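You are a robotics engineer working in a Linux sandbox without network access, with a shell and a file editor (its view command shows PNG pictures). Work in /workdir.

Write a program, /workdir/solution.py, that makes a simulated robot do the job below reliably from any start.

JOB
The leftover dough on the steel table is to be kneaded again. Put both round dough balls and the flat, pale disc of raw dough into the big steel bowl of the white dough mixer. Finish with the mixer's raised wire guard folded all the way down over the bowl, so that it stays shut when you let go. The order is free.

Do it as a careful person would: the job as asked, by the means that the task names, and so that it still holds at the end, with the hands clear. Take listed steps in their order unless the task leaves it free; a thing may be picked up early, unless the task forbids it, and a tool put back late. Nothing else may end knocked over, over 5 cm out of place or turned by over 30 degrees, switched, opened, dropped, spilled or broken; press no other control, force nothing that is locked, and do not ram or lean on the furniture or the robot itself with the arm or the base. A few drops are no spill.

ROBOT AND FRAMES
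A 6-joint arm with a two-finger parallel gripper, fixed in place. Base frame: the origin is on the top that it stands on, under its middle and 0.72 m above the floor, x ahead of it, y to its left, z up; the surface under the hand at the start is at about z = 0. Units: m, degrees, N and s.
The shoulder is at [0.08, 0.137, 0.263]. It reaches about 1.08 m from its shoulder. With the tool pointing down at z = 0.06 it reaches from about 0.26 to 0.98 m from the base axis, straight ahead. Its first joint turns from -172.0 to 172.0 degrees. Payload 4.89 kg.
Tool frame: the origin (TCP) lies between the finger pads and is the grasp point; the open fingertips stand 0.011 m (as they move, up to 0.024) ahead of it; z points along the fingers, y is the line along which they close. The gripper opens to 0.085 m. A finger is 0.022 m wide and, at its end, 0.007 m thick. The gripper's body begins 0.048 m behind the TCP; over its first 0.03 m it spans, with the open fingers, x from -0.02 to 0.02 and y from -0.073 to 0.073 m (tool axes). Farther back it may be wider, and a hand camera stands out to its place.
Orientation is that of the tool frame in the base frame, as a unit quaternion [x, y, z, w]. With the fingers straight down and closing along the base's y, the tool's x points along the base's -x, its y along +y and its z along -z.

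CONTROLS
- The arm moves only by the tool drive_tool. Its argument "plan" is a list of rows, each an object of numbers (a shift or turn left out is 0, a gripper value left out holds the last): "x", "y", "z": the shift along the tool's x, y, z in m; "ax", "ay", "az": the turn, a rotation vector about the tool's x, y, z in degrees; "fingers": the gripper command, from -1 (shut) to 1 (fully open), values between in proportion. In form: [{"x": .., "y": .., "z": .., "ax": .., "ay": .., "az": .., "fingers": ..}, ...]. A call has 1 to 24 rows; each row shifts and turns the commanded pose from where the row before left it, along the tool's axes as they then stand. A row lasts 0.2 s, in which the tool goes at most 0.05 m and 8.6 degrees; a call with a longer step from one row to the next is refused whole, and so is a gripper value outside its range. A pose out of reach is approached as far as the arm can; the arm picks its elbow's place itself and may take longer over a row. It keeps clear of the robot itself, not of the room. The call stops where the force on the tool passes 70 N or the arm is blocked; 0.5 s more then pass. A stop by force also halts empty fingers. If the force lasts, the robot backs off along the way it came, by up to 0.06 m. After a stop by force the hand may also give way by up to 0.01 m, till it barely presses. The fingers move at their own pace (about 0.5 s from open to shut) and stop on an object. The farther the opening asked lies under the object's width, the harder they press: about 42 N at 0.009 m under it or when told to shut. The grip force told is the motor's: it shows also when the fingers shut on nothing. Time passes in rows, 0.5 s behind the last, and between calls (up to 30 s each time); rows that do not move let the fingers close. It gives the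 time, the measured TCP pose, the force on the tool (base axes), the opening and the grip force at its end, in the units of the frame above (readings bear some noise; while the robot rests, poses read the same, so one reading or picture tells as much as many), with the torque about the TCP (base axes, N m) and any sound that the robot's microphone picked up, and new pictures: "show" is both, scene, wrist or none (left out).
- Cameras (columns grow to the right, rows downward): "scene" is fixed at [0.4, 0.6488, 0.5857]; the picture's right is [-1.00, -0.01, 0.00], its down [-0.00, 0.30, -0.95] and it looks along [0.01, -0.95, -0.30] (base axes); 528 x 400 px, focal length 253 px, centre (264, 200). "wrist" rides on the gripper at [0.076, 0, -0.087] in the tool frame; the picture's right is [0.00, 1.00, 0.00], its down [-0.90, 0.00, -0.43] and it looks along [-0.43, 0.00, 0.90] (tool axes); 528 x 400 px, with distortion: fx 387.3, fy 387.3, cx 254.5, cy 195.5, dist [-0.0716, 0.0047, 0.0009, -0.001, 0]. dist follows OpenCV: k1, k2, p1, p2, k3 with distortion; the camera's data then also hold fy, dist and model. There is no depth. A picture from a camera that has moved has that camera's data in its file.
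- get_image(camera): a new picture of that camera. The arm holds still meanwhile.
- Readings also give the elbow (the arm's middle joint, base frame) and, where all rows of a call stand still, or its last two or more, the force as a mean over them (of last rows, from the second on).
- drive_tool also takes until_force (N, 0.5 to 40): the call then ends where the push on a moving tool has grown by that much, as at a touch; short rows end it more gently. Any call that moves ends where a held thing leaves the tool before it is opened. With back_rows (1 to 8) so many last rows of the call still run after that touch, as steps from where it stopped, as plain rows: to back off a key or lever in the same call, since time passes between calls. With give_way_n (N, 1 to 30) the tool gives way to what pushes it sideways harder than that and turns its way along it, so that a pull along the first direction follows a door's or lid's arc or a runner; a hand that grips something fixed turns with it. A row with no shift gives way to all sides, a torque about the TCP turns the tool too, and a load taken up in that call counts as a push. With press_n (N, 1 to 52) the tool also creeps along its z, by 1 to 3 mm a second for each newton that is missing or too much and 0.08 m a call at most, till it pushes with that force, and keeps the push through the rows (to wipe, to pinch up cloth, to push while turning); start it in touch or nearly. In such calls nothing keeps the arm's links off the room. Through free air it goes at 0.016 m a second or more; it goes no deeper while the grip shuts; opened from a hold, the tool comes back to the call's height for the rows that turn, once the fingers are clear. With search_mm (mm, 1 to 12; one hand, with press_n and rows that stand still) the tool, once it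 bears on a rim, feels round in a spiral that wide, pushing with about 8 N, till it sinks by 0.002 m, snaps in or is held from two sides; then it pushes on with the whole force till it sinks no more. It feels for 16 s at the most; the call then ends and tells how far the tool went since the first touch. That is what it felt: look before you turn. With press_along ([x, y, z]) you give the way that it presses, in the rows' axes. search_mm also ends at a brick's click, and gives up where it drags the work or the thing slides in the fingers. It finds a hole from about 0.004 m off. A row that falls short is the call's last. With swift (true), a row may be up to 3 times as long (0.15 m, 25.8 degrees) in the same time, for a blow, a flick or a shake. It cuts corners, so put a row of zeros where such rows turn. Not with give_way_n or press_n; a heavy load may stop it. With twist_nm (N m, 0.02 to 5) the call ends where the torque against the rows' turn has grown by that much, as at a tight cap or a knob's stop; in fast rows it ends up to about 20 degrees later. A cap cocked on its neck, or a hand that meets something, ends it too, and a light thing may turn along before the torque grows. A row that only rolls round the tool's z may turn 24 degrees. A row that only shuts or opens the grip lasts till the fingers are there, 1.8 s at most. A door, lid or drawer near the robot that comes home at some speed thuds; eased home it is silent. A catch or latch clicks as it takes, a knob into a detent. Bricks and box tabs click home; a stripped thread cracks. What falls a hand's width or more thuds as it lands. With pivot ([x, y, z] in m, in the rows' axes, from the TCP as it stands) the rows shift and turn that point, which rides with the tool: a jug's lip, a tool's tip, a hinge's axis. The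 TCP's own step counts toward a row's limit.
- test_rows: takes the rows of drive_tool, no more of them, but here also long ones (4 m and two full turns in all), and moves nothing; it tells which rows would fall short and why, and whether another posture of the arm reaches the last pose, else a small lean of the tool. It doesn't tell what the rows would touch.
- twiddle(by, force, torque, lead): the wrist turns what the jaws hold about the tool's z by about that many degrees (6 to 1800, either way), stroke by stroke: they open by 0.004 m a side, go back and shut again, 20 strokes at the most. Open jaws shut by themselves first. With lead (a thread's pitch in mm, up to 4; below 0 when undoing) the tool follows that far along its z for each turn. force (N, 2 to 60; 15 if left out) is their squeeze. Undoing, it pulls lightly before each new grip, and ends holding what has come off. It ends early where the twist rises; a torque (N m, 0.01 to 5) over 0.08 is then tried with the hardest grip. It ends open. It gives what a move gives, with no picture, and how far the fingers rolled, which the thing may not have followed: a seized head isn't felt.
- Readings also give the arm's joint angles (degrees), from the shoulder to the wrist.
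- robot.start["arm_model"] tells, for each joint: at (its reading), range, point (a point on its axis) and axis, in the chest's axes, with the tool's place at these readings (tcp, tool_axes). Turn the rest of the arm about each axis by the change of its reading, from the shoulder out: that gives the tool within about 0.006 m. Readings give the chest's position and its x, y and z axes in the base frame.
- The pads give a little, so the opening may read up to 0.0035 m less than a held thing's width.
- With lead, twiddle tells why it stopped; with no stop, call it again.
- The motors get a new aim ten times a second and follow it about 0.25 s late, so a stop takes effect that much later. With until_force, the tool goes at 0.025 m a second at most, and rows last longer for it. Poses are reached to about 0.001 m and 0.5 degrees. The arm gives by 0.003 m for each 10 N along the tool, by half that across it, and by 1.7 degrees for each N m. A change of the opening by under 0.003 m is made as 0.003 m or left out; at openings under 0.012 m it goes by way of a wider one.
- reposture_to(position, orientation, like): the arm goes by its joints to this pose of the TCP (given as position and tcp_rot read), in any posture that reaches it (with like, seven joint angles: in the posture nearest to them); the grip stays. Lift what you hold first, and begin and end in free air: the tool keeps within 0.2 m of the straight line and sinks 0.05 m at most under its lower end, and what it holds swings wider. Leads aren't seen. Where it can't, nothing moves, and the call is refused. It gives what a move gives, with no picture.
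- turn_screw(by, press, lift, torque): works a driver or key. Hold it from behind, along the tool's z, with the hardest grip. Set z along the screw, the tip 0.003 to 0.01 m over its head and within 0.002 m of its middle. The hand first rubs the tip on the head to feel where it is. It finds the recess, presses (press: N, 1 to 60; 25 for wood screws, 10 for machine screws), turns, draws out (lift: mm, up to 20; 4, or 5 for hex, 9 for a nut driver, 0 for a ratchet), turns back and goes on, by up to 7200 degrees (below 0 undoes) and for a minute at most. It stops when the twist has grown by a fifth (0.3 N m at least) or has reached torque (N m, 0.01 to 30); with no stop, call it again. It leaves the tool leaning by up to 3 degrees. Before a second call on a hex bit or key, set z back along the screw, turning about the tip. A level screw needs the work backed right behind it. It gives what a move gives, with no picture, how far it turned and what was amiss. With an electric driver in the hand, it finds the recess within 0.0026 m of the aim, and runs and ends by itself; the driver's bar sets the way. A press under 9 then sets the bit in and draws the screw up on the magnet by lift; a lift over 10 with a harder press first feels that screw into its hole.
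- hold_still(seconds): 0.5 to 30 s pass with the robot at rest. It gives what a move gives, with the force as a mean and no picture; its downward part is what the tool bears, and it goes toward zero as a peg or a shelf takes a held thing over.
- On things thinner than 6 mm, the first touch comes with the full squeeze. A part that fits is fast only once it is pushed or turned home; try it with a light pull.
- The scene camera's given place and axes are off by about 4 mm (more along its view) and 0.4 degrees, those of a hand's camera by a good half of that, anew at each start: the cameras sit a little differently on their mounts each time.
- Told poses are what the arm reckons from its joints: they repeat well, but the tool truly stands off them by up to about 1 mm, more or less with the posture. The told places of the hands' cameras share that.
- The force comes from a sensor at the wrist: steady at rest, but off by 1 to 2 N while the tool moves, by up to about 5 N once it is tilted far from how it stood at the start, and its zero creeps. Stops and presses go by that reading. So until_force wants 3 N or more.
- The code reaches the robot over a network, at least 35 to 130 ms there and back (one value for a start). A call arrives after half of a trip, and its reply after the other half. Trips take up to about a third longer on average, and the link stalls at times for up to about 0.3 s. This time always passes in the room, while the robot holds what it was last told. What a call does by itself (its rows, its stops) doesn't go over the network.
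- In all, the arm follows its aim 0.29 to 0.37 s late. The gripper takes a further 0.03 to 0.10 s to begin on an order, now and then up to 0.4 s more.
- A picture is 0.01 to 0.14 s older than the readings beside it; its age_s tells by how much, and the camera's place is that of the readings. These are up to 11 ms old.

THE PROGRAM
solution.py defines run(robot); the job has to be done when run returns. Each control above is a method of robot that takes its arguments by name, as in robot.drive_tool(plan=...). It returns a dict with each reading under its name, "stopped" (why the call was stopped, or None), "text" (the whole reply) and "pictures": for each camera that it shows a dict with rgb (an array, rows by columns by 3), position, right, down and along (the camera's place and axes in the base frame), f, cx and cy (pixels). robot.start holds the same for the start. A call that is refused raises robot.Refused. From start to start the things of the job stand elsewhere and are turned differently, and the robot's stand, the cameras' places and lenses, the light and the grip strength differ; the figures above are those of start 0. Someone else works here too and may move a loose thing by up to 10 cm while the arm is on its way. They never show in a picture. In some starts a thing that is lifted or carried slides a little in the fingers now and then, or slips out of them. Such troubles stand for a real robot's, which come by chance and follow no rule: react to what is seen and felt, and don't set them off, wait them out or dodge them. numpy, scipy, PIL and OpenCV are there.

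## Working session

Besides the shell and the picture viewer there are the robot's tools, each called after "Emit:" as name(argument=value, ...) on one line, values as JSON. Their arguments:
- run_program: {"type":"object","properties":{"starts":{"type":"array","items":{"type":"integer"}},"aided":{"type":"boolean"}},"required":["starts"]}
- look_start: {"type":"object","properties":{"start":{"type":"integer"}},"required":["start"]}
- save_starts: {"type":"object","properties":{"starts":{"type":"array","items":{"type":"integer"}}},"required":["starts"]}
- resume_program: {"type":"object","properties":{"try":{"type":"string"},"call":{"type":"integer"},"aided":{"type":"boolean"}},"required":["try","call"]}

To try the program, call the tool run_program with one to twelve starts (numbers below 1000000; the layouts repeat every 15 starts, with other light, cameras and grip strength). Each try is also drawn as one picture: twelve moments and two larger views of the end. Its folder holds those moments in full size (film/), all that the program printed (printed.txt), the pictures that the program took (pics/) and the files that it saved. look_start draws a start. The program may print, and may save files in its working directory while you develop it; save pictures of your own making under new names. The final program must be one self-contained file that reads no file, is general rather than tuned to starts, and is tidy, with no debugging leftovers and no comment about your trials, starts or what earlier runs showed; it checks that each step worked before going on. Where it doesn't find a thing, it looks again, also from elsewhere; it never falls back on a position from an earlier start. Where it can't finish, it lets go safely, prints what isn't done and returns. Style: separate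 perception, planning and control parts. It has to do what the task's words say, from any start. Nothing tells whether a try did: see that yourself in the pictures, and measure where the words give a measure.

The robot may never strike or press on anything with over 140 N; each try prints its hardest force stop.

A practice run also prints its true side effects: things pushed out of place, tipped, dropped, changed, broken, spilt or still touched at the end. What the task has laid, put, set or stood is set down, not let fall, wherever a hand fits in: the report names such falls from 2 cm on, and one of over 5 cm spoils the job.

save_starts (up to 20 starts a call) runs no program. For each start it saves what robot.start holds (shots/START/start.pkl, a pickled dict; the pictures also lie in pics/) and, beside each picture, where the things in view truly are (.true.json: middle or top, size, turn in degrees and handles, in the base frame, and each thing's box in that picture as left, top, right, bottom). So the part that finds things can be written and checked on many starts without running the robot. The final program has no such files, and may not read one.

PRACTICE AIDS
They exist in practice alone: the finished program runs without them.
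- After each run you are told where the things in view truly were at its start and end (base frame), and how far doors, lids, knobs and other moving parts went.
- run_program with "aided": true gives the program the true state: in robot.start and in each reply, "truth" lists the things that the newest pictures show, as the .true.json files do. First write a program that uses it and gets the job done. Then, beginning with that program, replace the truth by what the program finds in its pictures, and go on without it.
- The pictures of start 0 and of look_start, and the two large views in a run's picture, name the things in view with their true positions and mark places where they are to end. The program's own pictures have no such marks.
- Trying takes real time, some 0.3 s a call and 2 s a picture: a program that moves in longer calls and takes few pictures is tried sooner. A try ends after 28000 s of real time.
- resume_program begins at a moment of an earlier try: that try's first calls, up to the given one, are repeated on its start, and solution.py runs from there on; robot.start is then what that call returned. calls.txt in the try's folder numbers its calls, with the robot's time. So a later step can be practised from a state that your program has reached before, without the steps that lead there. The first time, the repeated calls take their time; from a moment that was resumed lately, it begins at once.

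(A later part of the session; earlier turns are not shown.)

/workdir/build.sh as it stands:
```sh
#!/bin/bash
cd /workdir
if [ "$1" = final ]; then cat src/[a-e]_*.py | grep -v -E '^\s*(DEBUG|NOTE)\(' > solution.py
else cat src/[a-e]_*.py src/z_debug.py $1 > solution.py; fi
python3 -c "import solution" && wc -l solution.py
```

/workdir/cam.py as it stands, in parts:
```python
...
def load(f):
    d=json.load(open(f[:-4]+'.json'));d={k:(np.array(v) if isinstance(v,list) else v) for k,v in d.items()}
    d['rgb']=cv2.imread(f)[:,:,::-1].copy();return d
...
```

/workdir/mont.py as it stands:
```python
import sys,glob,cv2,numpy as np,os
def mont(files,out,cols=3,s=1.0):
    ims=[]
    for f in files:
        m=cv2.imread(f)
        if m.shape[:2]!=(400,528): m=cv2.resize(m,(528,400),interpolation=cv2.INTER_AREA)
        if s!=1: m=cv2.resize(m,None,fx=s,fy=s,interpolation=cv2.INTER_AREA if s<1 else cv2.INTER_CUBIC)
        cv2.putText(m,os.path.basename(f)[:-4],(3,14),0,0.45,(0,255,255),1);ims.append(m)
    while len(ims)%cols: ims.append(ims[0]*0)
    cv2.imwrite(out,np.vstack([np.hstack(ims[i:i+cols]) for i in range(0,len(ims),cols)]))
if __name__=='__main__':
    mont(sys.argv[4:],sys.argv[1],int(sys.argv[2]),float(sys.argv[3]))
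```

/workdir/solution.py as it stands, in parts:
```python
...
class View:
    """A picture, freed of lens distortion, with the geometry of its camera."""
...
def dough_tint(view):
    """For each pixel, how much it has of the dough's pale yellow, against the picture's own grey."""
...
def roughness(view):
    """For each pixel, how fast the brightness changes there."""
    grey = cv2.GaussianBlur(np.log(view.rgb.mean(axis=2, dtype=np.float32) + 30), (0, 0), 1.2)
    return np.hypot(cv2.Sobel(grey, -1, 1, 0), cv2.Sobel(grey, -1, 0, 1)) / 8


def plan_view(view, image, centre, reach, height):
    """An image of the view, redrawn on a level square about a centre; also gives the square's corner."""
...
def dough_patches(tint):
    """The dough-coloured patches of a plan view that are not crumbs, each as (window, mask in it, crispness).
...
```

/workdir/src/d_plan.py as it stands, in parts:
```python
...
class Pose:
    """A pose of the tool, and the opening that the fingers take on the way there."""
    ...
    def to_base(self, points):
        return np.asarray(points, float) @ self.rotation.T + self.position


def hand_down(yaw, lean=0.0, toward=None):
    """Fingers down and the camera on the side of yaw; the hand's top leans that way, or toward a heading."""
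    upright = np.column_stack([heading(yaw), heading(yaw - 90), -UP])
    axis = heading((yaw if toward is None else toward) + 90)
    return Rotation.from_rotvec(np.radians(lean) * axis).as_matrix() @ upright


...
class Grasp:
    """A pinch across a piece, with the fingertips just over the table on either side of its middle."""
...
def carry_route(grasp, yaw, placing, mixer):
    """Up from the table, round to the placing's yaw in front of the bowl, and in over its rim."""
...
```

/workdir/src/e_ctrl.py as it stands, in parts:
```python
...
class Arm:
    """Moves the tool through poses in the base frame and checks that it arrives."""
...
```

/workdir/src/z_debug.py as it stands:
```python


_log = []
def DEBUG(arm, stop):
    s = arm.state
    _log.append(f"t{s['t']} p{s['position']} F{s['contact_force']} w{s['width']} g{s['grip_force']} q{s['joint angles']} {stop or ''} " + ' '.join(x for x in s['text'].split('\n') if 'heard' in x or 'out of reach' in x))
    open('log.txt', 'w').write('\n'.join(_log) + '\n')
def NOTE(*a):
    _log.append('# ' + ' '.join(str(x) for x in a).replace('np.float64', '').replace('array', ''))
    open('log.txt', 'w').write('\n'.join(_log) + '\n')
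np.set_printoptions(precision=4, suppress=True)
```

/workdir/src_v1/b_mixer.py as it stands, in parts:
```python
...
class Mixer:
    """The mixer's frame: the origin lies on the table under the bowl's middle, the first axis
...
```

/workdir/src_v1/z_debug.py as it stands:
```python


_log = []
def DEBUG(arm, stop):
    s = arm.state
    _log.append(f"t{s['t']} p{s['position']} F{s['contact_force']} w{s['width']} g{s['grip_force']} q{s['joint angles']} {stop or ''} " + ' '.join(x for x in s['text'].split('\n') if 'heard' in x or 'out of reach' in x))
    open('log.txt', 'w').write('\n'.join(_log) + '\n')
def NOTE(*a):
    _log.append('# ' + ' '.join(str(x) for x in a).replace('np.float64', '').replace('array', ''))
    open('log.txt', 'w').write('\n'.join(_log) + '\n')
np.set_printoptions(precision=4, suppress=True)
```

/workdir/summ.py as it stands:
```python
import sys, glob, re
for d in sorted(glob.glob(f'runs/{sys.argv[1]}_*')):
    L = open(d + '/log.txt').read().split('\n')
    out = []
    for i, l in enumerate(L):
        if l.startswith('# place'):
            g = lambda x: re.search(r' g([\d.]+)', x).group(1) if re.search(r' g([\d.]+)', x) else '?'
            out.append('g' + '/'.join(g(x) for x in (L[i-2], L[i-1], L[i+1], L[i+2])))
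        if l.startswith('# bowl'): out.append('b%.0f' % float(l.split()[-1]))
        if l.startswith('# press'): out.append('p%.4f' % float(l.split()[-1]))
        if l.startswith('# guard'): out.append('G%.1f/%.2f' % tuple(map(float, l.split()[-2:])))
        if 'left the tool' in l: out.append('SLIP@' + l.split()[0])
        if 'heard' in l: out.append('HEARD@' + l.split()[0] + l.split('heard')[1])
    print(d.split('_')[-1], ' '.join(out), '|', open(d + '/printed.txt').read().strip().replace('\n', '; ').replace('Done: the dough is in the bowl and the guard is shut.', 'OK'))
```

Emit:
run_program(starts=[102,106,110,105,107,108])

```text
start 102: the program ran to its end; ended at 158 s after 99 calls; force stops 0; side effects: none; picture: runs/024_start102/film.png
truly, at the start (base frame, m): masa ball middle [0.326, -0.402, 0.022]; masa ball middle [0.359, -0.242, 0.02]; raw arepa middle [0.17, -0.369, 0.007]; mixer guard middle [0.237, -0.752, 0.518], turned to 134.5 degrees (shut 0.0, open 134.0)
truly, at the end (base frame, m): mixer guard middle [0.237, -0.717, 0.315], turned to -0.0 degrees (shut 0.0, open 134.0); head lock lever middle [0.496, -0.526, 0.227], turned to 0.0 degrees (shut 0.0, open 90.0); feed tray middle [0.631, -0.447, 0.383], turned -90.0 degrees; grinder pusher middle [0.631, -0.546, 0.481], turned -90.0 degrees
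truly, parts that move: mixer guard turns from 0 (shut) to 134 (open) degrees: 134.5 at the start, -0 to 134.5 on the way, -0 at the end; head lock lever turns from 0 (shut) to 90 (open) degrees: 0 at the start, 0 to 0 on the way, 0 at the end; grinder stop button slides from 0 (shut) to 4 (open) mm: -0 at the start, -0 to -0 on the way, -0 at the end; grinder start button slides from 0 (shut) to 4 (open) mm: -0 at the start, -0 to -0 on the way, -0 at the end; mixer bowl turns from 0 (shut) to 360 (open) degrees: 0 at the start, 0 to 0 on the way, 0 at the end; dough spiral turns from 0 (shut) to 360 (open) degrees: 0 at the start, 0 to 0 on the way, 0 at the end; mixer bowl turns from 0 (shut) to 360 (open) degrees: 0 at the start, 0 to 0 on the way, -0 at the end
Done: the dough is in the bowl and the guard is shut.

start 106: the program ran to its end; ended at 155 s after 99 calls; force stops 0; side effects: none; picture: runs/024_start106/film.png
truly, at the start (base frame, m): masa ball middle [0.326, -0.402, 0.022]; masa ball middle [0.359, -0.242, 0.02]; raw arepa middle [0.17, -0.369, 0.007]; mixer guard middle [0.237, -0.752, 0.518], turned to 134.5 degrees (shut 0.0, open 134.0)
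truly, at the end (base frame, m): mixer guard middle [0.237, -0.717, 0.315], turned to -0.0 degrees (shut 0.0, open 134.0); head lock lever middle [0.496, -0.526, 0.227], turned to 0.0 degrees (shut 0.0, open 90.0); feed tray middle [0.631, -0.447, 0.383], turned -90.0 degrees; grinder pusher middle [0.631, -0.546, 0.481], turned -90.0 degrees
truly, parts that move: mixer guard turns from 0 (shut) to 134 (open) degrees: 134.5 at the start, -0 to 134.5 on the way, -0 at the end; head lock lever turns from 0 (shut) to 90 (open) degrees: 0 at the start, 0 to 0 on the way, 0 at the end; grinder stop button slides from 0 (shut) to 4 (open) mm: -0 at the start, -0 to -0 on the way, -0 at the end; grinder start button slides from 0 (shut) to 4 (open) mm: -0 at the start, -0 to -0 on the way, -0 at the end; mixer bowl turns from 0 (shut) to 360 (open) degrees: 0 at the start, 0 to 0 on the way, 0 at the end; dough spiral turns from 0 (shut) to 360 (open) degrees: 0 at the start, 0 to 0 on the way, 0 at the end; mixer bowl turns from 0 (shut) to 360 (open) degrees: 0 at the start, 0 to 0 on the way, -0 at the end
Done: the dough is in the bowl and the guard is shut.

start 110: the program ran to its end; ended at 162 s after 99 calls; force stops 0; side effects: none; picture: runs/024_start110/film.png
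truly, at the start (base frame, m): masa ball middle [0.326, -0.402, 0.022]; masa ball middle [0.359, -0.242, 0.02]; raw arepa middle [0.17, -0.369, 0.007]; mixer guard middle [0.237, -0.752, 0.518], turned to 134.5 degrees (shut 0.0, open 134.0)
truly, at the end (base frame, m): mixer guard middle [0.237, -0.717, 0.315], turned to -0.0 degrees (shut 0.0, open 134.0); head lock lever middle [0.496, -0.526, 0.227], turned to 0.0 degrees (shut 0.0, open 90.0); feed tray middle [0.631, -0.447, 0.383], turned -90.0 degrees; grinder pusher middle [0.631, -0.546, 0.481], turned -90.0 degrees
truly, parts that move: mixer guard turns from 0 (shut) to 134 (open) degrees: 134.5 at the start, -0 to 134.5 on the way, -0 at the end; head lock lever turns from 0 (shut) to 90 (open) degrees: 0 at the start, 0 to 0 on the way, 0 at the end; grinder stop button slides from 0 (shut) to 4 (open) mm: -0 at the start, -0 to -0 on the way, -0 at the end; grinder start button slides from 0 (shut) to 4 (open) mm: -0 at the start, -0 to -0 on the way, -0 at the end; mixer bowl turns from 0 (shut) to 360 (open) degrees: 0 at the start, 0 to 0 on the way, 0 at the end; kitchen scale tare button slides from 0 (shut) to 2 (open) mm: -0 at the start, -0 to -0 on the way, -0 at the end; dough spiral turns from 0 (shut) to 360 (open) degrees: 0 at the start, 0 to 0 on the way, 0 at the end; mixer bowl turns from 0 (shut) to 360 (open) degrees: 0 at the start, 0 to 0 on the way, 0 at the end
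Done: the dough is in the bowl and the guard is shut.

start 105: the program ran to its end; ended at 153 s after 99 calls; force stops 0; side effects: none; picture: runs/024_start105/film.png
truly, at the start (base frame, m): masa ball middle [0.326, -0.402, 0.022]; masa ball middle [0.359, -0.242, 0.02]; raw arepa middle [0.17, -0.369, 0.007]; mixer guard middle [0.237, -0.752, 0.518], turned to 134.5 degrees (shut 0.0, open 134.0)
truly, at the end (base frame, m): mixer guard middle [0.237, -0.717, 0.315], turned to -0.0 degrees (shut 0.0, open 134.0); head lock lever middle [0.496, -0.526, 0.227], turned to 0.0 degrees (shut 0.0, open 90.0); feed tray middle [0.631, -0.447, 0.383], turned -90.0 degrees; grinder pusher middle [0.631, -0.546, 0.481], turned -90.0 degrees
truly, parts that move: mixer guard turns from 0 (shut) to 134 (open) degrees: 134.5 at the start, -0 to 134.5 on the way, -0 at the end; head lock lever turns from 0 (shut) to 90 (open) degrees: 0 at the start, 0 to 0 on the way, 0 at the end; grinder stop button slides from 0 (shut) to 4 (open) mm: -0 at the start, -0 to -0 on the way, -0 at the end; grinder start button slides from 0 (shut) to 4 (open) mm: -0 at the start, -0 to -0 on the way, -0 at the end; mixer bowl turns from 0 (shut) to 360 (open) degrees: 0 at the start, 0 to 0 on the way, 0 at the end; kitchen scale tare button slides from 0 (shut) to 2 (open) mm: -0 at the start, -0 to -0 on the way, -0 at the end; dough spiral turns from 0 (shut) to 360 (open) degrees: 0 at the start, 0 to 0 on the way, 0 at the end; mixer bowl turns from 0 (shut) to 360 (open) degrees: 0 at the start, 0 to 0 on the way, 0 at the end
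Done: the dough is in the bowl and the guard is shut.

start 107: the program ran to its end; ended at 155 s after 99 calls; force stops 0; side effects: none; picture: runs/024_start107/film.png
truly, at the start (base frame, m): masa ball middle [0.326, -0.402, 0.022]; masa ball middle [0.359, -0.242, 0.02]; raw arepa middle [0.17, -0.369, 0.007]; mixer guard middle [0.237, -0.752, 0.518], turned to 134.5 degrees (shut 0.0, open 134.0)
truly, at the end (base frame, m): mixer guard middle [0.237, -0.717, 0.315], turned to -0.0 degrees (shut 0.0, open 134.0); head lock lever middle [0.496, -0.526, 0.227], turned to 0.0 degrees (shut 0.0, open 90.0); feed tray middle [0.631, -0.447, 0.383], turned -90.0 degrees; grinder pusher middle [0.631, -0.546, 0.481], turned -90.0 degrees
truly, parts that move: mixer guard turns from 0 (shut) to 134 (open) degrees: 134.5 at the start, -0 to 134.5 on the way, -0 at the end; head lock lever turns from 0 (shut) to 90 (open) degrees: 0 at the start, 0 to 0 on the way, 0 at the end; grinder stop button slides from 0 (shut) to 4 (open) mm: -0 at the start, -0 to -0 on the way, -0 at the end; grinder start button slides from 0 (shut) to 4 (open) mm: -0 at the start, -0 to -0 on the way, -0 at the end; kitchen scale tare button slides from 0 (shut) to 2 (open) mm: -0 at the start, -0 to -0 on the way, -0 at the end; mixer bowl turns from 0 (shut) to 360 (open) degrees: 0 at the start, 0 to 0 on the way, 0 at the end; dough spiral turns from 0 (shut) to 360 (open) degrees: 0 at the start, 0 to 0 on the way, 0 at the end; mixer bowl turns from 0 (shut) to 360 (open) degrees: 0 at the start, 0 to 0 on the way, 0 at the end
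Done: the dough is in the bowl and the guard is shut.

start 108: the program ran to its end; ended at 159 s after 111 calls; force stops 0; side effects: none; picture: runs/024_start108/film.png
truly, at the start (base frame, m): masa ball middle [0.326, -0.402, 0.022]; masa ball middle [0.359, -0.242, 0.02]; raw arepa middle [0.17, -0.369, 0.007]; mixer guard middle [0.237, -0.752, 0.518], turned to 134.5 degrees (shut 0.0, open 134.0)
truly, at the end (base frame, m): masa ball middle [0.202, -0.732, 0.061]; masa ball middle [0.284, -0.358, 0.023]; mixer guard middle [0.237, -0.717, 0.315], turned to -0.0 degrees (shut 0.0, open 134.0); head lock lever middle [0.496, -0.526, 0.227], turned to 0.0 degrees (shut 0.0, open 90.0); feed tray middle [0.631, -0.447, 0.383], turned -90.0 degrees; grinder pusher middle [0.631, -0.546, 0.481], turned -90.0 degrees
truly, parts that move: mixer guard turns from 0 (shut) to 134 (open) degrees: 134.5 at the start, -0 to 134.5 on the way, -0 at the end; head lock lever turns from 0 (shut) to 90 (open) degrees: 0 at the start, 0 to 0 on the way, 0 at the end; grinder stop button slides from 0 (shut) to 4 (open) mm: -0 at the start, -0 to -0 on the way, -0 at the end; grinder start button slides from 0 (shut) to 4 (open) mm: -0 at the start, -0 to -0 on the way, -0 at the end; mixer bowl turns from 0 (shut) to 360 (open) degrees: 0 at the start, 0 to 0 on the way, 0 at the end; dough spiral turns from 0 (shut) to 360 (open) degrees: 0 at the start, 0 to 0 on the way, 0 at the end; mixer bowl turns from 0 (shut) to 360 (open) degrees: 0 at the start, 0 to 0 on the way, -0 at the end
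ball: the piece slipped out of the fingers
Not done: a dough ball is not in the bowl
```

```bash
cd /workdir && python3 summ.py 024; sed -n '48,100p' runs/024_start108/log.txt | cut -c1-220; ls runs/024_start108/pics/*.png | tail -16
```

```text
start102 g5.7/3.1/2.0/2.6 b61 g9.4/5.4/3.7/3.3 b87 g8.4/4.5/1.7/1.5 b126 p-0.0009 G0.6/0.68 | OK
start105 g4.8/2.9/2.4/2.3 b60 g9.6/6.0/3.1/3.4 b90 g8.8/5.1/3.8/3.1 b115 p-0.0002 G0.9/0.66 | OK
start106 g11.7/3.1/2.9/2.9 b61 g6.7/4.5/3.7/3.1 b89 g6.4/4.2/3.3/3.1 b124 p-0.0005 G0.6/0.65 | OK
start107 g5.6/3.4/2.4/2.5 b63 g9.6/5.0/3.3/3.9 b92 g8.2/4.7/3.5/2.8 b121 p0.0001 G1.5/0.66 | OK
start108 g5.0/3.6/2.1/2.1 b57 g15.3/4.5/3.1/3.1 b84 g5.6/4.5/0.0/0.0 SLIP@t103.7 b84 p0.0004 G-0.2/0.66 | ball: the piece slipped out of the fingers; Not done: a dough ball is not in the bowl
start110 g6.4/4.3/2.7/2.5 b61 g8.4/5.5/3.3/3.7 b87 g6.7/4.0/2.9/2.9 b125 p0.0002 G0.6/0.67 | OK
t79.1 p[0.2013, -0.7193, 0.1038] F[0.5, -0.6, -0.3] w0.0852 g0.1 q[-89.4, 41.7, 0.0, 89.0, 140.8, 90.0, 16.2]  
t80.8 p[0.2008, -0.6893, 0.2705] F[0.2, -0.7, -0.5] w0.0852 g0.0 q[-89.4, 26.3, 0.0, 86.6, 123.1, 90.0, 16.2]  
t82.2 p[0.2416, -0.5959, 0.3305] F[-0.7, -0.8, 0.6] w0.0852 g0.1 q[-85.3, 15.7, 0.0, 90.2, 109.9, 90.4, 5.2]  
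# bowl 57.199999999999996 83.61
t84.4 p[0.2436, -0.3257, 0.4795] F[0.0, -0.2, 0.4] w0.0852 g0.1 q[-83.3, -7.6, 0.0, 89.3, 62.2, 87.6, 6.8]  
# search [(([ 0.36 , -0.241,  0.025]), (0.027), 24)]
t86.5 p[0.3591, -0.2396, 0.3004] F[0.3, -1.1, 0.0] w0.0852 g0.0 q[-59.1, -14.9, 0.0, 124.3, 109.1, 90.0, 31.1]  
# again [ 0.36  -0.239  0.025] 0.028 27
t89.1 p[0.3609, -0.2383, 0.11] F[0.5, -1.2, 0.3] w0.0852 g0.0 q[-58.9, 7.1, 0.0, 141.0, 148.0, 89.9, 46.5]  
# again [ 0.36  -0.238  0.025] 0.03 31
# Grasp(middle=([ 0.3595, -0.2384,  0.004 ]), width=(0.056349366395422706), yaw=(74.57465761449524), lean=0)
t90.3 p[0.3597, -0.239, 0.0758] F[-0.5, -0.5, 0.5] w0.0852 g0.2 q[-59.1, 13.6, 0.0, 142.5, 156.1, 89.9, 46.3]  
t93.6 p[0.3598, -0.2388, 0.0144] F[0.4, -1.2, 0.6] w0.0852 g0.1 q[-59.1, 26.7, 0.0, 143.3, 170.1, 89.9, 46.3]  
t98.7 p[0.3596, -0.2386, 0.0283] F[0.1, -1.2, 1.4] w0.0237 g5.6 q[-58.8, 23.7, 0.0, 143.6, 167.7, 90.3, 46.6]  
t100.2 p[0.3596, -0.2382, 0.0878] F[-0.3, -0.9, -0.7] w0.0228 g4.5 q[-59.1, 11.2, 0.0, 142.2, 153.4, 89.9, 46.3]  
# place -15.425342385504763 [-0.09    0.03    0.0693] [-0.0013 -0.1736 -0.9848]
t103.7 p[0.2687, -0.391, 0.27] F[0.2, -0.8, 0.3] w0.0225 g0.0 q[-79.5, -4.3, 0.0, 121.0, 117.6, 90.0, 76.7] stopped in row 13: the held thing left the tool; the commanded pose is now the measured one 
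t105.3 p[0.2688, -0.391, 0.27] F[0.4, -0.7, 0.2] w0.0183 g0.0 q[-79.5, -4.3, 0.0, 121.0, 117.7, 90.0, 76.7]  
t106.8 p[0.2688, -0.391, 0.27] F[0.2, -0.6, -0.2] w0.0852 g0.1 q[-79.5, -4.3, 0.0, 121.0, 117.7, 90.0, 76.7]  
t109.1 p[0.2413, -0.5956, 0.3295] F[0.2, -0.9, -0.5] w0.0852 g0.0 q[-85.4, 15.8, 0.0, 90.1, 109.6, 90.4, 4.9]  
# bowl 83.61 83.95
t111.3 p[0.2446, -0.3248, 0.4793] F[-0.2, -0.9, 0.3] w0.0852 g0.1 q[-83.2, -7.7, 0.0, 89.4, 62.2, 87.4, 6.7]  
# search []
t112.6 p[0.3036, -0.3565, 0.5202] F[-0.1, -0.9, -0.4] w0.0852 g0.1 q[-74.4, -7.0, 0.0, 84.5, 72.4, 88.9, 16.3]  
# search []
t114.2 p[0.3038, -0.326, 0.5398] F[0.1, -1.1, 0.7] w0.0852 g0.0 q[-76.9, 4.7, 0.0, 68.9, 42.7, 82.9, 11.3]  
# search []
t116.9 p[0.2435, -0.3356, 0.5499] F[-0.1, -1.1, 0.8] w0.0852 g0.0 q[-78.9, -13.1, 0.0, 85.4, 69.4, 94.4, -58.4]  
# search []
t121.1 p[0.2442, -0.3354, 0.5503] F[-0.4, -0.9, 0.2] w0.0852 g0.1 q[-85.1, -16.0, 0.0, 87.9, 70.6, 85.1, 75.5]  
# search []
t123.9 p[0.2435, -0.3762, 0.5197] F[-0.3, -0.4, -0.3] w0.0852 g0.1 q[-78.2, -30.6, 0.0, 118.9, 128.0, 97.5, 9.2]  
t125.7 p[0.2416, -0.4963, 0.6599] F[0.9, -1.0, -0.8] w0.0852 g0.1 q[-83.4, -2.2, 0.0, 67.1, 84.6, 92.6, 6.7]  
t128.7 p[0.2633, -0.7027, 0.7784] F[0.0, -0.6, -0.7] w0.0852 g0.0 q[-82.7, 28.0, 0.0, 20.2, 88.0, 95.0, -84.1]  
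# mixer Mixer(x=(0.23996253866631084), y=(-0.7571694909233575), facing=(89.83567967436684)) 0.3066681067128446 134.5
t131.2 p[0.2625, -0.747, 0.7276] F[-0.2, -1.0, -0.9] w0.03 g0.1 q[-83.4, 28.9, 0.0, 28.1, 96.8, 94.4, -85.0]  
t133.7 p[0.2629, -0.7752, 0.6943] F[0.5, 0.0, -0.5] w0.03 g0.1 q[-83.9, 30.4, 0.0, 31.3, 101.8, 93.6, -85.1]  
t139.3 p[0.2638, -0.4888, 0.4092] F[-0.7, -0.9, -4.1] w0.0309 g1.0 q[-76.2, -4.1, 0.0, 134.6, 192.3, 102.5, -83.5]  
t142.4 p[0.2631, -0.5478, 0.2387] F[-1.3, -0.6, -3.4] w0.0309 g1.0 q[-78.0, 36.7, 0.0, 133.3, 241.9, 101.8, -86.1]  
t144.9 p[0.2633, -0.5602, 0.2255] F[0.3, 3.7, -4.6] w0.0312 g2.5 q[-78.2, 40.1, 0.0, 131.1, 243.8, 101.7, -86.4] stopped in row 10: the force on the tool changed by as much as was asked; the commanded pose now lies on th
t148.4 p[0.2629, -0.5335, 0.2266] F[-0.7, -1.3, -1.5] w0.0303 g0.1 q[-77.3, 39.7, 0.0, 134.7, 247.4, 102.7, -86.4]  
t150.9 p[0.2628, -0.5622, 0.2514] F[-0.3, 0.6, -1.0] w0.0 g20.4 q[-78.7, 36.4, 0.0, 131.4, 241.6, 100.9, -86.7]  
t153.5 p[0.2627, -0.5627, 0.2322] F[-0.4, -0.7, 0.1] w0.0 g19.8 q[-78.7, 40.0, 0.0, 130.9, 245.0, 100.8, -86.8] stopped in row 10: the force on the tool changed by as much as was asked; the commanded pose now lies on the
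# press 0.0004436264418300473
t155.4 p[0.2635, -0.5337, 0.2703] F[-0.6, -0.9, -1.3] w0.0 g20.5 q[-77.2, 31.8, 0.0, 135.4, 240.7, 102.8, -86.4]  
t159.1 p[0.2412, -0.3766, 0.3605] F[-0.1, -1.4, -0.7] w0.0849 g0.1 q[-77.6, -24.4, 0.0, 143.1, 162.9, 99.0, 8.6]  
# guard -0.19999999999999973 0.6595577149445383
runs/024_start108/pics/059_wrist.png
runs/024_start108/pics/072_wrist.png
runs/024_start108/pics/075_wrist.png
runs/024_start108/pics/079_wrist.png
runs/024_start108/pics/082_wrist.png
runs/024_start108/pics/086_wrist.png
runs/024_start108/pics/096_wrist.png
runs/024_start108/pics/100_wrist.png
runs/024_start108/pics/103_wrist.png
runs/024_start108/pics/106_wrist.png
runs/024_start108/pics/109_wrist.png
runs/024_start108/pics/113_wrist.png
runs/024_start108/pics/115_wrist.png
runs/024_start108/pics/117_wrist.png
runs/024_start108/pics/120_wrist.png
runs/024_start108/pics/134_wrist.png
```

```bash
cd /workdir && python3 mont.py v/a.png 3 1 runs/024_start108/pics/{086,096,100,103,106,109}_wrist.png
```

```text
(no output)
```

View /workdir/v/a.png

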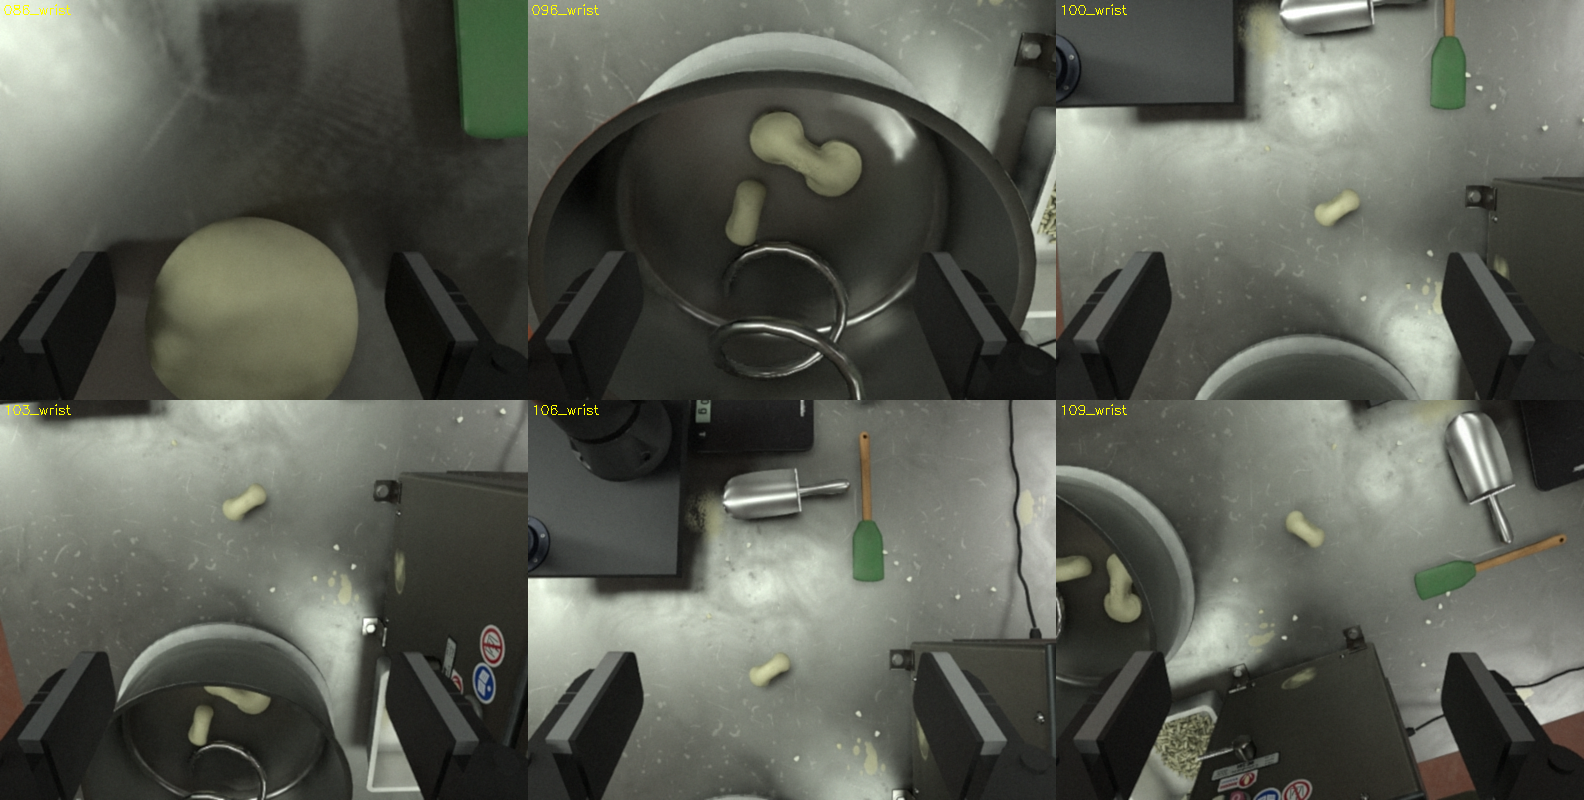

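```bash
cd /workdir && grep -n -E " (98.7|100.2|103.7|105.3|106.8|109.1) s" runs/024_start108/calls.txt; grep "mixer Mixer" runs/024_start108/log.txt
cat > x1.py <<'EOF'

def run(robot):
    arm = Arm(robot)
    mixer = Mixer(0.24, -0.757, 89.57)
    p = arm.pose
    grasp = Grasp(np.array([p.position[0], p.position[1], 0.004]), 0.056, 74.57, 0)
    placing = Pose(mixer.to_base([-0.09, 0.03, 0.0693]), hand_down(-15.425, 10, toward=mixer.facing))
    route = carry_route(grasp, -15.425, placing, mixer)
    rows = arm.rows(route, 0.035, 8.4)
    for i in range(0, len(rows), 2):
        s = robot.drive_tool(plan=rows[i:i+2], show='wrist')
        print(s['t'], s['position'], s['width'], s['grip_force'], s['contact_force'], s['stopped'], [np.array(t['centre']) - s['position'] for t in s.get("truth", []) if 'ball' in t['name'] and t['centre'][1] > -0.7])
        if s['stopped']: break
EOF
./build.sh x1.py; cat cam.py
```

```text
72:72 98.7 s drive_tool
73:73 100.2 s drive_tool
75:75 103.7 s drive_tool
76:76 105.3 s drive_tool
77:77 106.8 s drive_tool
78:78 109.1 s drive_tool
79:79 109.1 s get_image
# mixer Mixer(x=(0.2406818593243628), y=(-0.7568923997857344), facing=(89.0105021107199)) 0.4186323855132943
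# mixer Mixer(x=(0.24060642466307613), y=(-0.7556981881141596), facing=(89.57465761449524)) 0.4213212710744739
# mixer Mixer(x=(0.23996253866631084), y=(-0.7571694909233575), facing=(89.83567967436684)) 0.3066681067128446 134.5
924 solution.py
import numpy as np, cv2, json
np.set_printoptions(precision=4,suppress=True,linewidth=150)
def load(f):
    d=json.load(open(f[:-4]+'.json'));d={k:(np.array(v) if isinstance(v,list) else v) for k,v in d.items()}
    d['rgb']=cv2.imread(f)[:,:,::-1].copy();return d
def K(p): return np.array([[p['f'],0,p['cx']],[0,p.get('fy',p['f']),p['cy']],[0,0,1.]])
def D(p): return np.array(p.get('dist',np.zeros(5)),float)
def A(p): return np.array([p['right'],p['down'],p['along']])
def rays(p,uv):
    n=cv2.undistortPoints(np.array(uv,float).reshape(-1,1,2),K(p),D(p)).reshape(-1,2)
    return np.c_[n,np.ones(len(n))]@A(p)
def onz(p,uv,z,ax=2):
    r=rays(p,uv);return p['position']+r*((z-p['position'][ax])/r[:,ax])[:,None]
def proj(p,X):
    c=(np.array(X,float).reshape(-1,3)-p['position'])@A(p).T
    return cv2.projectPoints(c,np.zeros(3),np.zeros(3),K(p),D(p))[0].reshape(-1,2)
def tri(obs):
    M=np.zeros((3,3));b=np.zeros(3)
    for p,uv in obs:
        r=rays(p,[uv])[0];r/=np.linalg.norm(r);Q=np.eye(3)-np.outer(r,r);M+=Q;b+=Q@p['position']
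    return np.linalg.solve(M,b)
def circ(c,r,z,n=90):
    a=np.linspace(0,2*np.pi,n);return np.c_[c[0]+r*np.cos(a),c[1]+r*np.sin(a),np.full(n,z)]
def draw(p,curves,s=2):
    m=cv2.resize(p['rgb'][:,:,::-1],None,fx=s,fy=s,interpolation=cv2.INTER_CUBIC)
    cols=[(0,0,255),(0,255,0),(255,0,0),(0,255,255),(255,0,255),(255,255,0)]
    for i,c in enumerate(curves):
        c=np.array(c,float).reshape(-1,3);d=(c-p['position'])@A(p).T
        c=c[(d[:,2]>0.02)&(np.hypot(d[:,0],d[:,1])<1.3*d[:,2])]
        if not len(c): continue
        for u in proj(p,c): cv2.circle(m,tuple(np.round((u+0.5)*s-0.5).astype(int).tolist()),1,cols[i%6],-1)
    return m
```

Emit:
resume_program(try="024_start108", call=74, aided=true)

```text
start 108: the program ran to its end; ended at 115 s after 12 calls; force stops 0; side effects: masa ball is still touched; picture: runs/025_start108/film.png
truly, at the start (base frame, m): masa ball middle [0.326, -0.402, 0.022]; masa ball middle [0.359, -0.242, 0.02]; raw arepa middle [0.17, -0.369, 0.007]; mixer guard middle [0.237, -0.752, 0.518], turned to 134.5 degrees (shut 0.0, open 134.0)
truly, at the end (base frame, m): masa ball middle [0.202, -0.732, 0.061]; mixer bowl top [0.24, -0.759, 0.036], turned -90.0 degrees; masa ball middle [0.149, -0.695, 0.241]; raw arepa middle [0.266, -0.673, 0.049]; mixer guard middle [0.237, -0.752, 0.518], turned to 134.5 degrees (shut 0.0, open 134.0); dough spiral middle [0.243, -0.849, 0.188], turned to 0.0 degrees (shut 0.0, open 360.0); mixer bowl middle [0.24, -0.759, 0.083], turned to 0.0 degrees (shut 0.0, open 360.0); head lock lever middle [0.496, -0.526, 0.227], turned to 0.0 degrees (shut 0.0, open 90.0)
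truly, parts that move: mixer guard turns from 0 (shut) to 134 (open) degrees: 134.5 at the start, 134.5 to 134.5 on the way, 134.5 at the end; head lock lever turns from 0 (shut) to 90 (open) degrees: 0 at the start, 0 to 0 on the way, 0 at the end; mixer bowl turns from 0 (shut) to 360 (open) degrees: 0 at the start, 0 to 0 on the way, 0 at the end; dough spiral turns from 0 (shut) to 360 (open) degrees: 0 at the start, 0 to 0 on the way, 0 at the end; mixer bowl turns from 0 (shut) to 360 (open) degrees: 0 at the start, 0 to 0 on the way, 0 at the end
101.5 [0.3594, -0.239, 0.1489] 0.0225 3.8 [-0.3, -1.3, -1.3] None [array([-0.0014, -0.003 , -0.0059])]
103.3 [0.3595, -0.2392, 0.2097] 0.0207 1.7 [0.3, -1.2, -1.1] None [array([-0.0015, -0.0028, -0.0267])]
104.5 [0.3601, -0.2394, 0.27] 0.0204 1.9 [0.3, -0.9, -1.2] None [array([-0.0021, -0.0036, -0.027 ])]
105.8 [0.3324, -0.2842, 0.27] 0.0204 2.3 [0.8, -0.4, -1.1] None [array([-0.0024, -0.0028, -0.027 ])]
106.9 [0.3059, -0.3294, 0.2702] 0.0204 1.7 [0.3, -0.7, -1.0] None [array([-0.0029, -0.0016, -0.0272])]
108.0 [0.2787, -0.3736, 0.27] 0.0204 1.4 [0.4, -0.2, -0.6] None [array([-0.0037, -0.0014, -0.027 ])]
109.2 [0.2516, -0.4178, 0.2695] 0.0204 2.0 [0.1, -1.0, -0.9] None [array([-0.0036, -0.0022, -0.0275])]
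110.3 [0.2248, -0.4634, 0.2696] 0.0204 1.2 [-0.6, -0.4, -0.7] None [array([-0.0028, -0.0026, -0.0276])]
111.4 [0.1979, -0.5078, 0.2699] 0.0204 1.2 [0.1, -1.0, -1.0] None [array([-0.0029, -0.0032, -0.0269])]
112.6 [0.1826, -0.5698, 0.2694] 0.0204 1.9 [0.2, -0.8, -1.2] None [array([-0.0036, -0.0032, -0.0274])]
113.7 [0.1663, -0.6307, 0.2694] 0.0204 1.3 [-0.2, -0.9, -1.2] None [array([-0.0033, -0.0033, -0.0274])]
114.8 [0.1516, -0.6922, 0.2691] 0.0204 1.4 [0.5, -1.5, -1.1] None [array([-0.0026, -0.0028, -0.0281])]
```

```bash
cd /workdir && cat > t9.py <<'EOF'
import glob, sys, numpy as np, json
from cam import load
import solution as S
rows = []
for f in sorted(glob.glob('runs/016_*/pics/*_wrist.png') + glob.glob('runs/024_*/pics/*_wrist.png') + glob.glob('runs/015_*/pics/*_wrist.png')):
    p = load(f)
    if p['along'][2] > -0.75 or p['position'][1] < -0.45 or p['position'][2] < 0.17 or f.endswith('000_wrist.png'): continue
    v = S.View(p)
    centre = np.array([0.24, -0.36, 0]); reach = 0.45
    tint, corner = S.plan_view(v, S.dough_tint(v), centre, reach, 0.012)
    rough, _ = S.plan_view(v, S.roughness(v), centre, reach, 0.012)
    for w, patch, crisp in S.dough_patches(tint):
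        r, c = np.nonzero(patch)
        pt = corner + 0.001 * np.array([c.mean() + w[1].start, r.mean() + w[0].start, 0])
        rows.append((f[5:18] + f[-13:-10], round(p['position'][2], 2), pt[:2].round(2), round(patch.sum() / 100, 1), round(S.ndimage.distance_transform_edt(patch).max(), 1), round(crisp, 2), round(float(np.median(rough[w][patch])), 3), round(float(np.median(tint[w][patch])), 2)))
known = np.array([[0.326, -0.402], [0.359, -0.242], [0.165, -0.369], [0.326, -0.352], [0.359, -0.192], [0.165, -0.319]])
print(len(rows))
real = [r for r in rows if np.linalg.norm(known - r[2], axis=1).min() < 0.025]
print('real', len(real), 'crisp', np.percentile([r[5] for r in real], [0, 1, 5, 50]), 'rough', np.percentile([r[6] for r in real], [50, 95, 100]), 'tint', np.percentile([r[7] for r in real], [0, 5, 50, 100]))
for r in rows:
    if np.linalg.norm(known - r[2], axis=1).min() >= 0.025 and r[5] > 0.6 and r[6] < 0.05 and np.hypot(r[2][0] - 0.24, r[2][1] + 0.73) > 0.22: print(*r)
EOF
python3 t9.py
```

```text
585
real 337 crisp [0.7  0.74 0.77 0.9 ] rough [0.012 0.02  0.021] tint [0.16 0.18 0.2  0.23]
015_start0/pi012 0.59 [ 0.18 -0.1 ] 23.0 17.9 0.61 0.013 0.15
015_start0/pi036 0.19 [ 0.15 -0.41] 128.5 48.5 0.92 0.005 0.2
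015_start0/pi050 0.59 [ 0.18 -0.1 ] 22.5 17.7 0.61 0.013 0.15
015_start0/pi051 0.59 [ 0.18 -0.1 ] 22.6 17.5 0.61 0.013 0.15
015_start0/pi065 0.2 [ 0.33 -0.49] 108.0 40.6 0.91 0.005 0.18
015_start0/pi094 0.2 [ 0.36 -0.32] 101.0 40.3 0.91 0.005 0.18
015_start12/p012 0.59 [ 0.17 -0.1 ] 23.1 17.7 0.62 0.012 0.13
015_start12/p013 0.59 [ 0.17 -0.1 ] 23.1 17.5 0.61 0.012 0.13
015_start12/p037 0.19 [ 0.14 -0.44] 154.0 45.6 0.91 0.005 0.17
015_start12/p051 0.59 [ 0.17 -0.1 ] 23.2 18.0 0.61 0.012 0.14
015_start12/p052 0.59 [ 0.17 -0.1 ] 23.2 18.0 0.61 0.013 0.14
015_start12/p066 0.19 [ 0.32 -0.49] 116.4 40.4 0.93 0.006 0.16
015_start12/p080 0.59 [ 0.17 -0.1 ] 23.2 17.7 0.62 0.012 0.13
015_start12/p081 0.59 [ 0.17 -0.1 ] 23.3 18.0 0.61 0.013 0.14
015_start12/p095 0.2 [ 0.35 -0.33] 106.6 38.0 0.93 0.005 0.16
016_start101/063 0.2 [ 0.33 -0.44] 117.3 40.2 0.93 0.008 0.15
016_start101/090 0.2 [ 0.36 -0.27] 103.8 36.0 0.93 0.007 0.15
016_start102/011 0.59 [ 0.18 -0.1 ] 22.8 18.0 0.62 0.013 0.13
016_start102/035 0.19 [ 0.16 -0.4 ] 123.4 48.2 0.92 0.006 0.19
016_start102/049 0.39 [ 0.55 -0.48] 18.2 13.6 0.7 0.037 0.12
016_start102/060 0.2 [ 0.33 -0.49] 108.8 39.0 0.88 0.007 0.16
016_start102/088 0.2 [ 0.36 -0.32] 102.5 38.3 0.89 0.006 0.16
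016_start103/011 0.59 [ 0.18 -0.1 ] 23.2 18.0 0.61 0.013 0.14
016_start103/035 0.19 [ 0.15 -0.39] 118.8 48.0 0.91 0.004 0.18
016_start103/049 0.59 [ 0.18 -0.1 ] 23.5 18.0 0.61 0.014 0.14
016_start103/063 0.19 [ 0.32 -0.49] 108.8 39.0 0.92 0.006 0.16
016_start103/077 0.59 [ 0.18 -0.1 ] 23.0 17.7 0.61 0.013 0.14
016_start103/091 0.2 [ 0.35 -0.32] 103.7 37.6 0.93 0.005 0.15
016_start104/053 0.39 [ 0.55 -0.43] 19.2 14.6 0.63 0.03 0.12
016_start104/064 0.2 [ 0.32 -0.44] 116.2 40.0 0.92 0.007 0.15
016_start104/092 0.19 [ 0.36 -0.28] 105.2 37.2 0.91 0.006 0.16
016_start105/011 0.59 [ 0.18 -0.1 ] 23.3 17.7 0.61 0.013 0.14
016_start105/034 0.19 [ 0.15 -0.4 ] 122.4 47.8 0.92 0.004 0.19
016_start105/047 0.59 [ 0.18 -0.1 ] 22.6 17.7 0.61 0.013 0.14
016_start105/051 0.39 [ 0.55 -0.48] 18.8 14.0 0.62 0.034 0.12
016_start105/062 0.19 [ 0.32 -0.49] 106.8 38.2 0.92 0.007 0.16
016_start105/090 0.2 [ 0.34 -0.32] 98.6 37.3 0.94 0.007 0.15
016_start106/035 0.19 [ 0.16 -0.4 ] 128.5 48.8 0.92 0.006 0.18
016_start106/052 0.39 [ 0.55 -0.48] 19.1 14.8 0.62 0.034 0.12
016_start106/063 0.2 [ 0.33 -0.49] 111.5 38.6 0.91 0.007 0.16
016_start106/098 0.59 [ 0.18 -0.1 ] 22.2 17.5 0.61 0.013 0.14
016_start106/113 0.19 [ 0.36 -0.32] 95.4 33.0 0.89 0.006 0.17
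016_start107/035 0.19 [ 0.15 -0.4 ] 125.0 48.7 0.91 0.006 0.18
016_start107/049 0.59 [ 0.18 -0.1 ] 23.4 18.0 0.61 0.013 0.14
016_start107/063 0.2 [ 0.32 -0.49] 112.6 39.6 0.92 0.008 0.15
016_start107/077 0.59 [ 0.18 -0.1 ] 23.6 18.0 0.61 0.013 0.14
016_start107/091 0.2 [ 0.36 -0.32] 105.4 38.0 0.91 0.007 0.15
016_start108/011 0.59 [ 0.18 -0.1 ] 23.0 17.7 0.61 0.015 0.14
016_start108/035 0.19 [ 0.15 -0.41] 152.4 49.6 0.93 0.005 0.17
016_start108/063 0.19 [ 0.32 -0.49] 116.1 39.2 0.89 0.007 0.15
016_start108/076 0.59 [ 0.18 -0.1 ] 23.3 17.7 0.62 0.015 0.14
016_start108/091 0.2 [ 0.38 -0.33] 108.1 37.0 0.88 0.008 0.15
016_start109/052 0.39 [ 0.54 -0.43] 18.4 13.9 0.63 0.033 0.12
016_start109/063 0.2 [ 0.32 -0.44] 104.5 38.0 0.92 0.006 0.16
016_start109/091 0.19 [ 0.36 -0.27] 98.4 37.0 0.93 0.006 0.17
016_start110/035 0.19 [ 0.15 -0.4 ] 129.7 49.6 0.92 0.004 0.18
016_start110/046 0.59 [ 0.18 -0.1 ] 22.9 17.7 0.61 0.013 0.14
016_start110/049 0.39 [ 0.55 -0.48] 18.3 13.6 0.62 0.033 0.12
016_start110/060 0.2 [ 0.33 -0.49] 116.9 41.0 0.93 0.006 0.15
016_start110/088 0.2 [ 0.42 -0.3 ] 109.7 39.6 0.93 0.006 0.16
016_start111/011 0.59 [ 0.18 -0.1 ] 22.0 18.0 0.63 0.013 0.13
016_start111/063 0.19 [ 0.33 -0.49] 112.7 39.1 0.91 0.007 0.16
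016_start111/077 0.59 [ 0.18 -0.1 ] 22.8 17.7 0.62 0.013 0.13
016_start111/091 0.19 [ 0.36 -0.32] 100.6 38.0 0.92 0.006 0.14
016_start112/035 0.19 [ 0.16 -0.41] 134.9 47.4 0.92 0.005 0.2
016_start112/049 0.59 [ 0.18 -0.1 ] 22.4 17.0 0.61 0.012 0.14
016_start112/052 0.39 [ 0.55 -0.48] 18.1 13.6 0.63 0.034 0.12
016_start112/063 0.19 [ 0.33 -0.49] 106.8 38.0 0.9 0.007 0.17
016_start112/077 0.59 [ 0.18 -0.1 ] 23.5 18.0 0.62 0.013 0.14
016_start112/091 0.2 [ 0.36 -0.32] 94.9 35.0 0.91 0.006 0.16
024_start102/011 0.59 [ 0.18 -0.1 ] 23.2 18.0 0.62 0.013 0.13
024_start102/052 0.39 [ 0.55 -0.48] 18.4 13.9 0.65 0.038 0.12
024_start105/049 0.59 [ 0.18 -0.1 ] 23.1 18.0 0.62 0.013 0.14
024_start105/052 0.39 [ 0.54 -0.48] 19.1 14.0 0.62 0.034 0.12
024_start106/052 0.39 [ 0.55 -0.48] 19.0 14.1 0.61 0.032 0.12
024_start106/075 0.59 [ 0.18 -0.1 ] 23.6 17.7 0.61 0.013 0.13
024_start107/049 0.59 [ 0.18 -0.1 ] 23.5 17.5 0.61 0.013 0.14
024_start107/075 0.59 [ 0.18 -0.1 ] 23.6 18.0 0.63 0.013 0.14
024_start108/049 0.59 [ 0.18 -0.1 ] 23.5 18.0 0.62 0.014 0.14
024_start108/052 0.39 [ 0.55 -0.48] 20.0 15.0 0.62 0.035 0.12
024_start108/075 0.59 [ 0.18 -0.1 ] 23.3 18.0 0.62 0.014 0.14
024_start108/100 0.59 [ 0.29 -0.36] 21.9 17.3 0.83 0.032 0.2
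024_start108/100 0.59 [ 0.18 -0.1 ] 23.3 17.9 0.62 0.014 0.14
024_start108/103 0.61 [ 0.28 -0.36] 20.8 17.0 0.83 0.034 0.19
024_start108/106 0.65 [ 0.45 -0.5 ] 7.7 11.0 0.64 0.013 0.14
024_start108/106 0.65 [ 0.28 -0.36] 20.6 17.1 0.81 0.033 0.21
024_start108/109 0.64 [ 0.61 -0.75] 134.3 49.4 0.89 0.048 0.16
024_start108/109 0.64 [ 0.29 -0.36] 21.7 17.1 0.82 0.035 0.19
024_start108/113 0.64 [ 0.29 -0.36] 19.8 16.6 0.82 0.03 0.18
024_start110/011 0.59 [ 0.18 -0.1 ] 23.1 17.7 0.62 0.013 0.14
024_start110/052 0.39 [ 0.55 -0.48] 18.2 13.4 0.61 0.033 0.12
024_start110/076 0.59 [ 0.18 -0.1 ] 23.2 17.7 0.61 0.013 0.13
```

```bash
cd /workdir && ls runs/025_start108/pics/*.png; python3 mont.py v/a.png 3 1 $(ls runs/025_start108/pics/*.png | sed -n '1p;2p;3p;5p;9p;12p')
```

```text
runs/025_start108/pics/092_wrist.png
runs/025_start108/pics/093_wrist.png
runs/025_start108/pics/094_wrist.png
runs/025_start108/pics/096_wrist.png
runs/025_start108/pics/097_wrist.png
runs/025_start108/pics/098_wrist.png
runs/025_start108/pics/099_wrist.png
runs/025_start108/pics/100_wrist.png
runs/025_start108/pics/102_wrist.png
runs/025_start108/pics/103_wrist.png
runs/025_start108/pics/104_wrist.png
runs/025_start108/pics/105_wrist.png
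```

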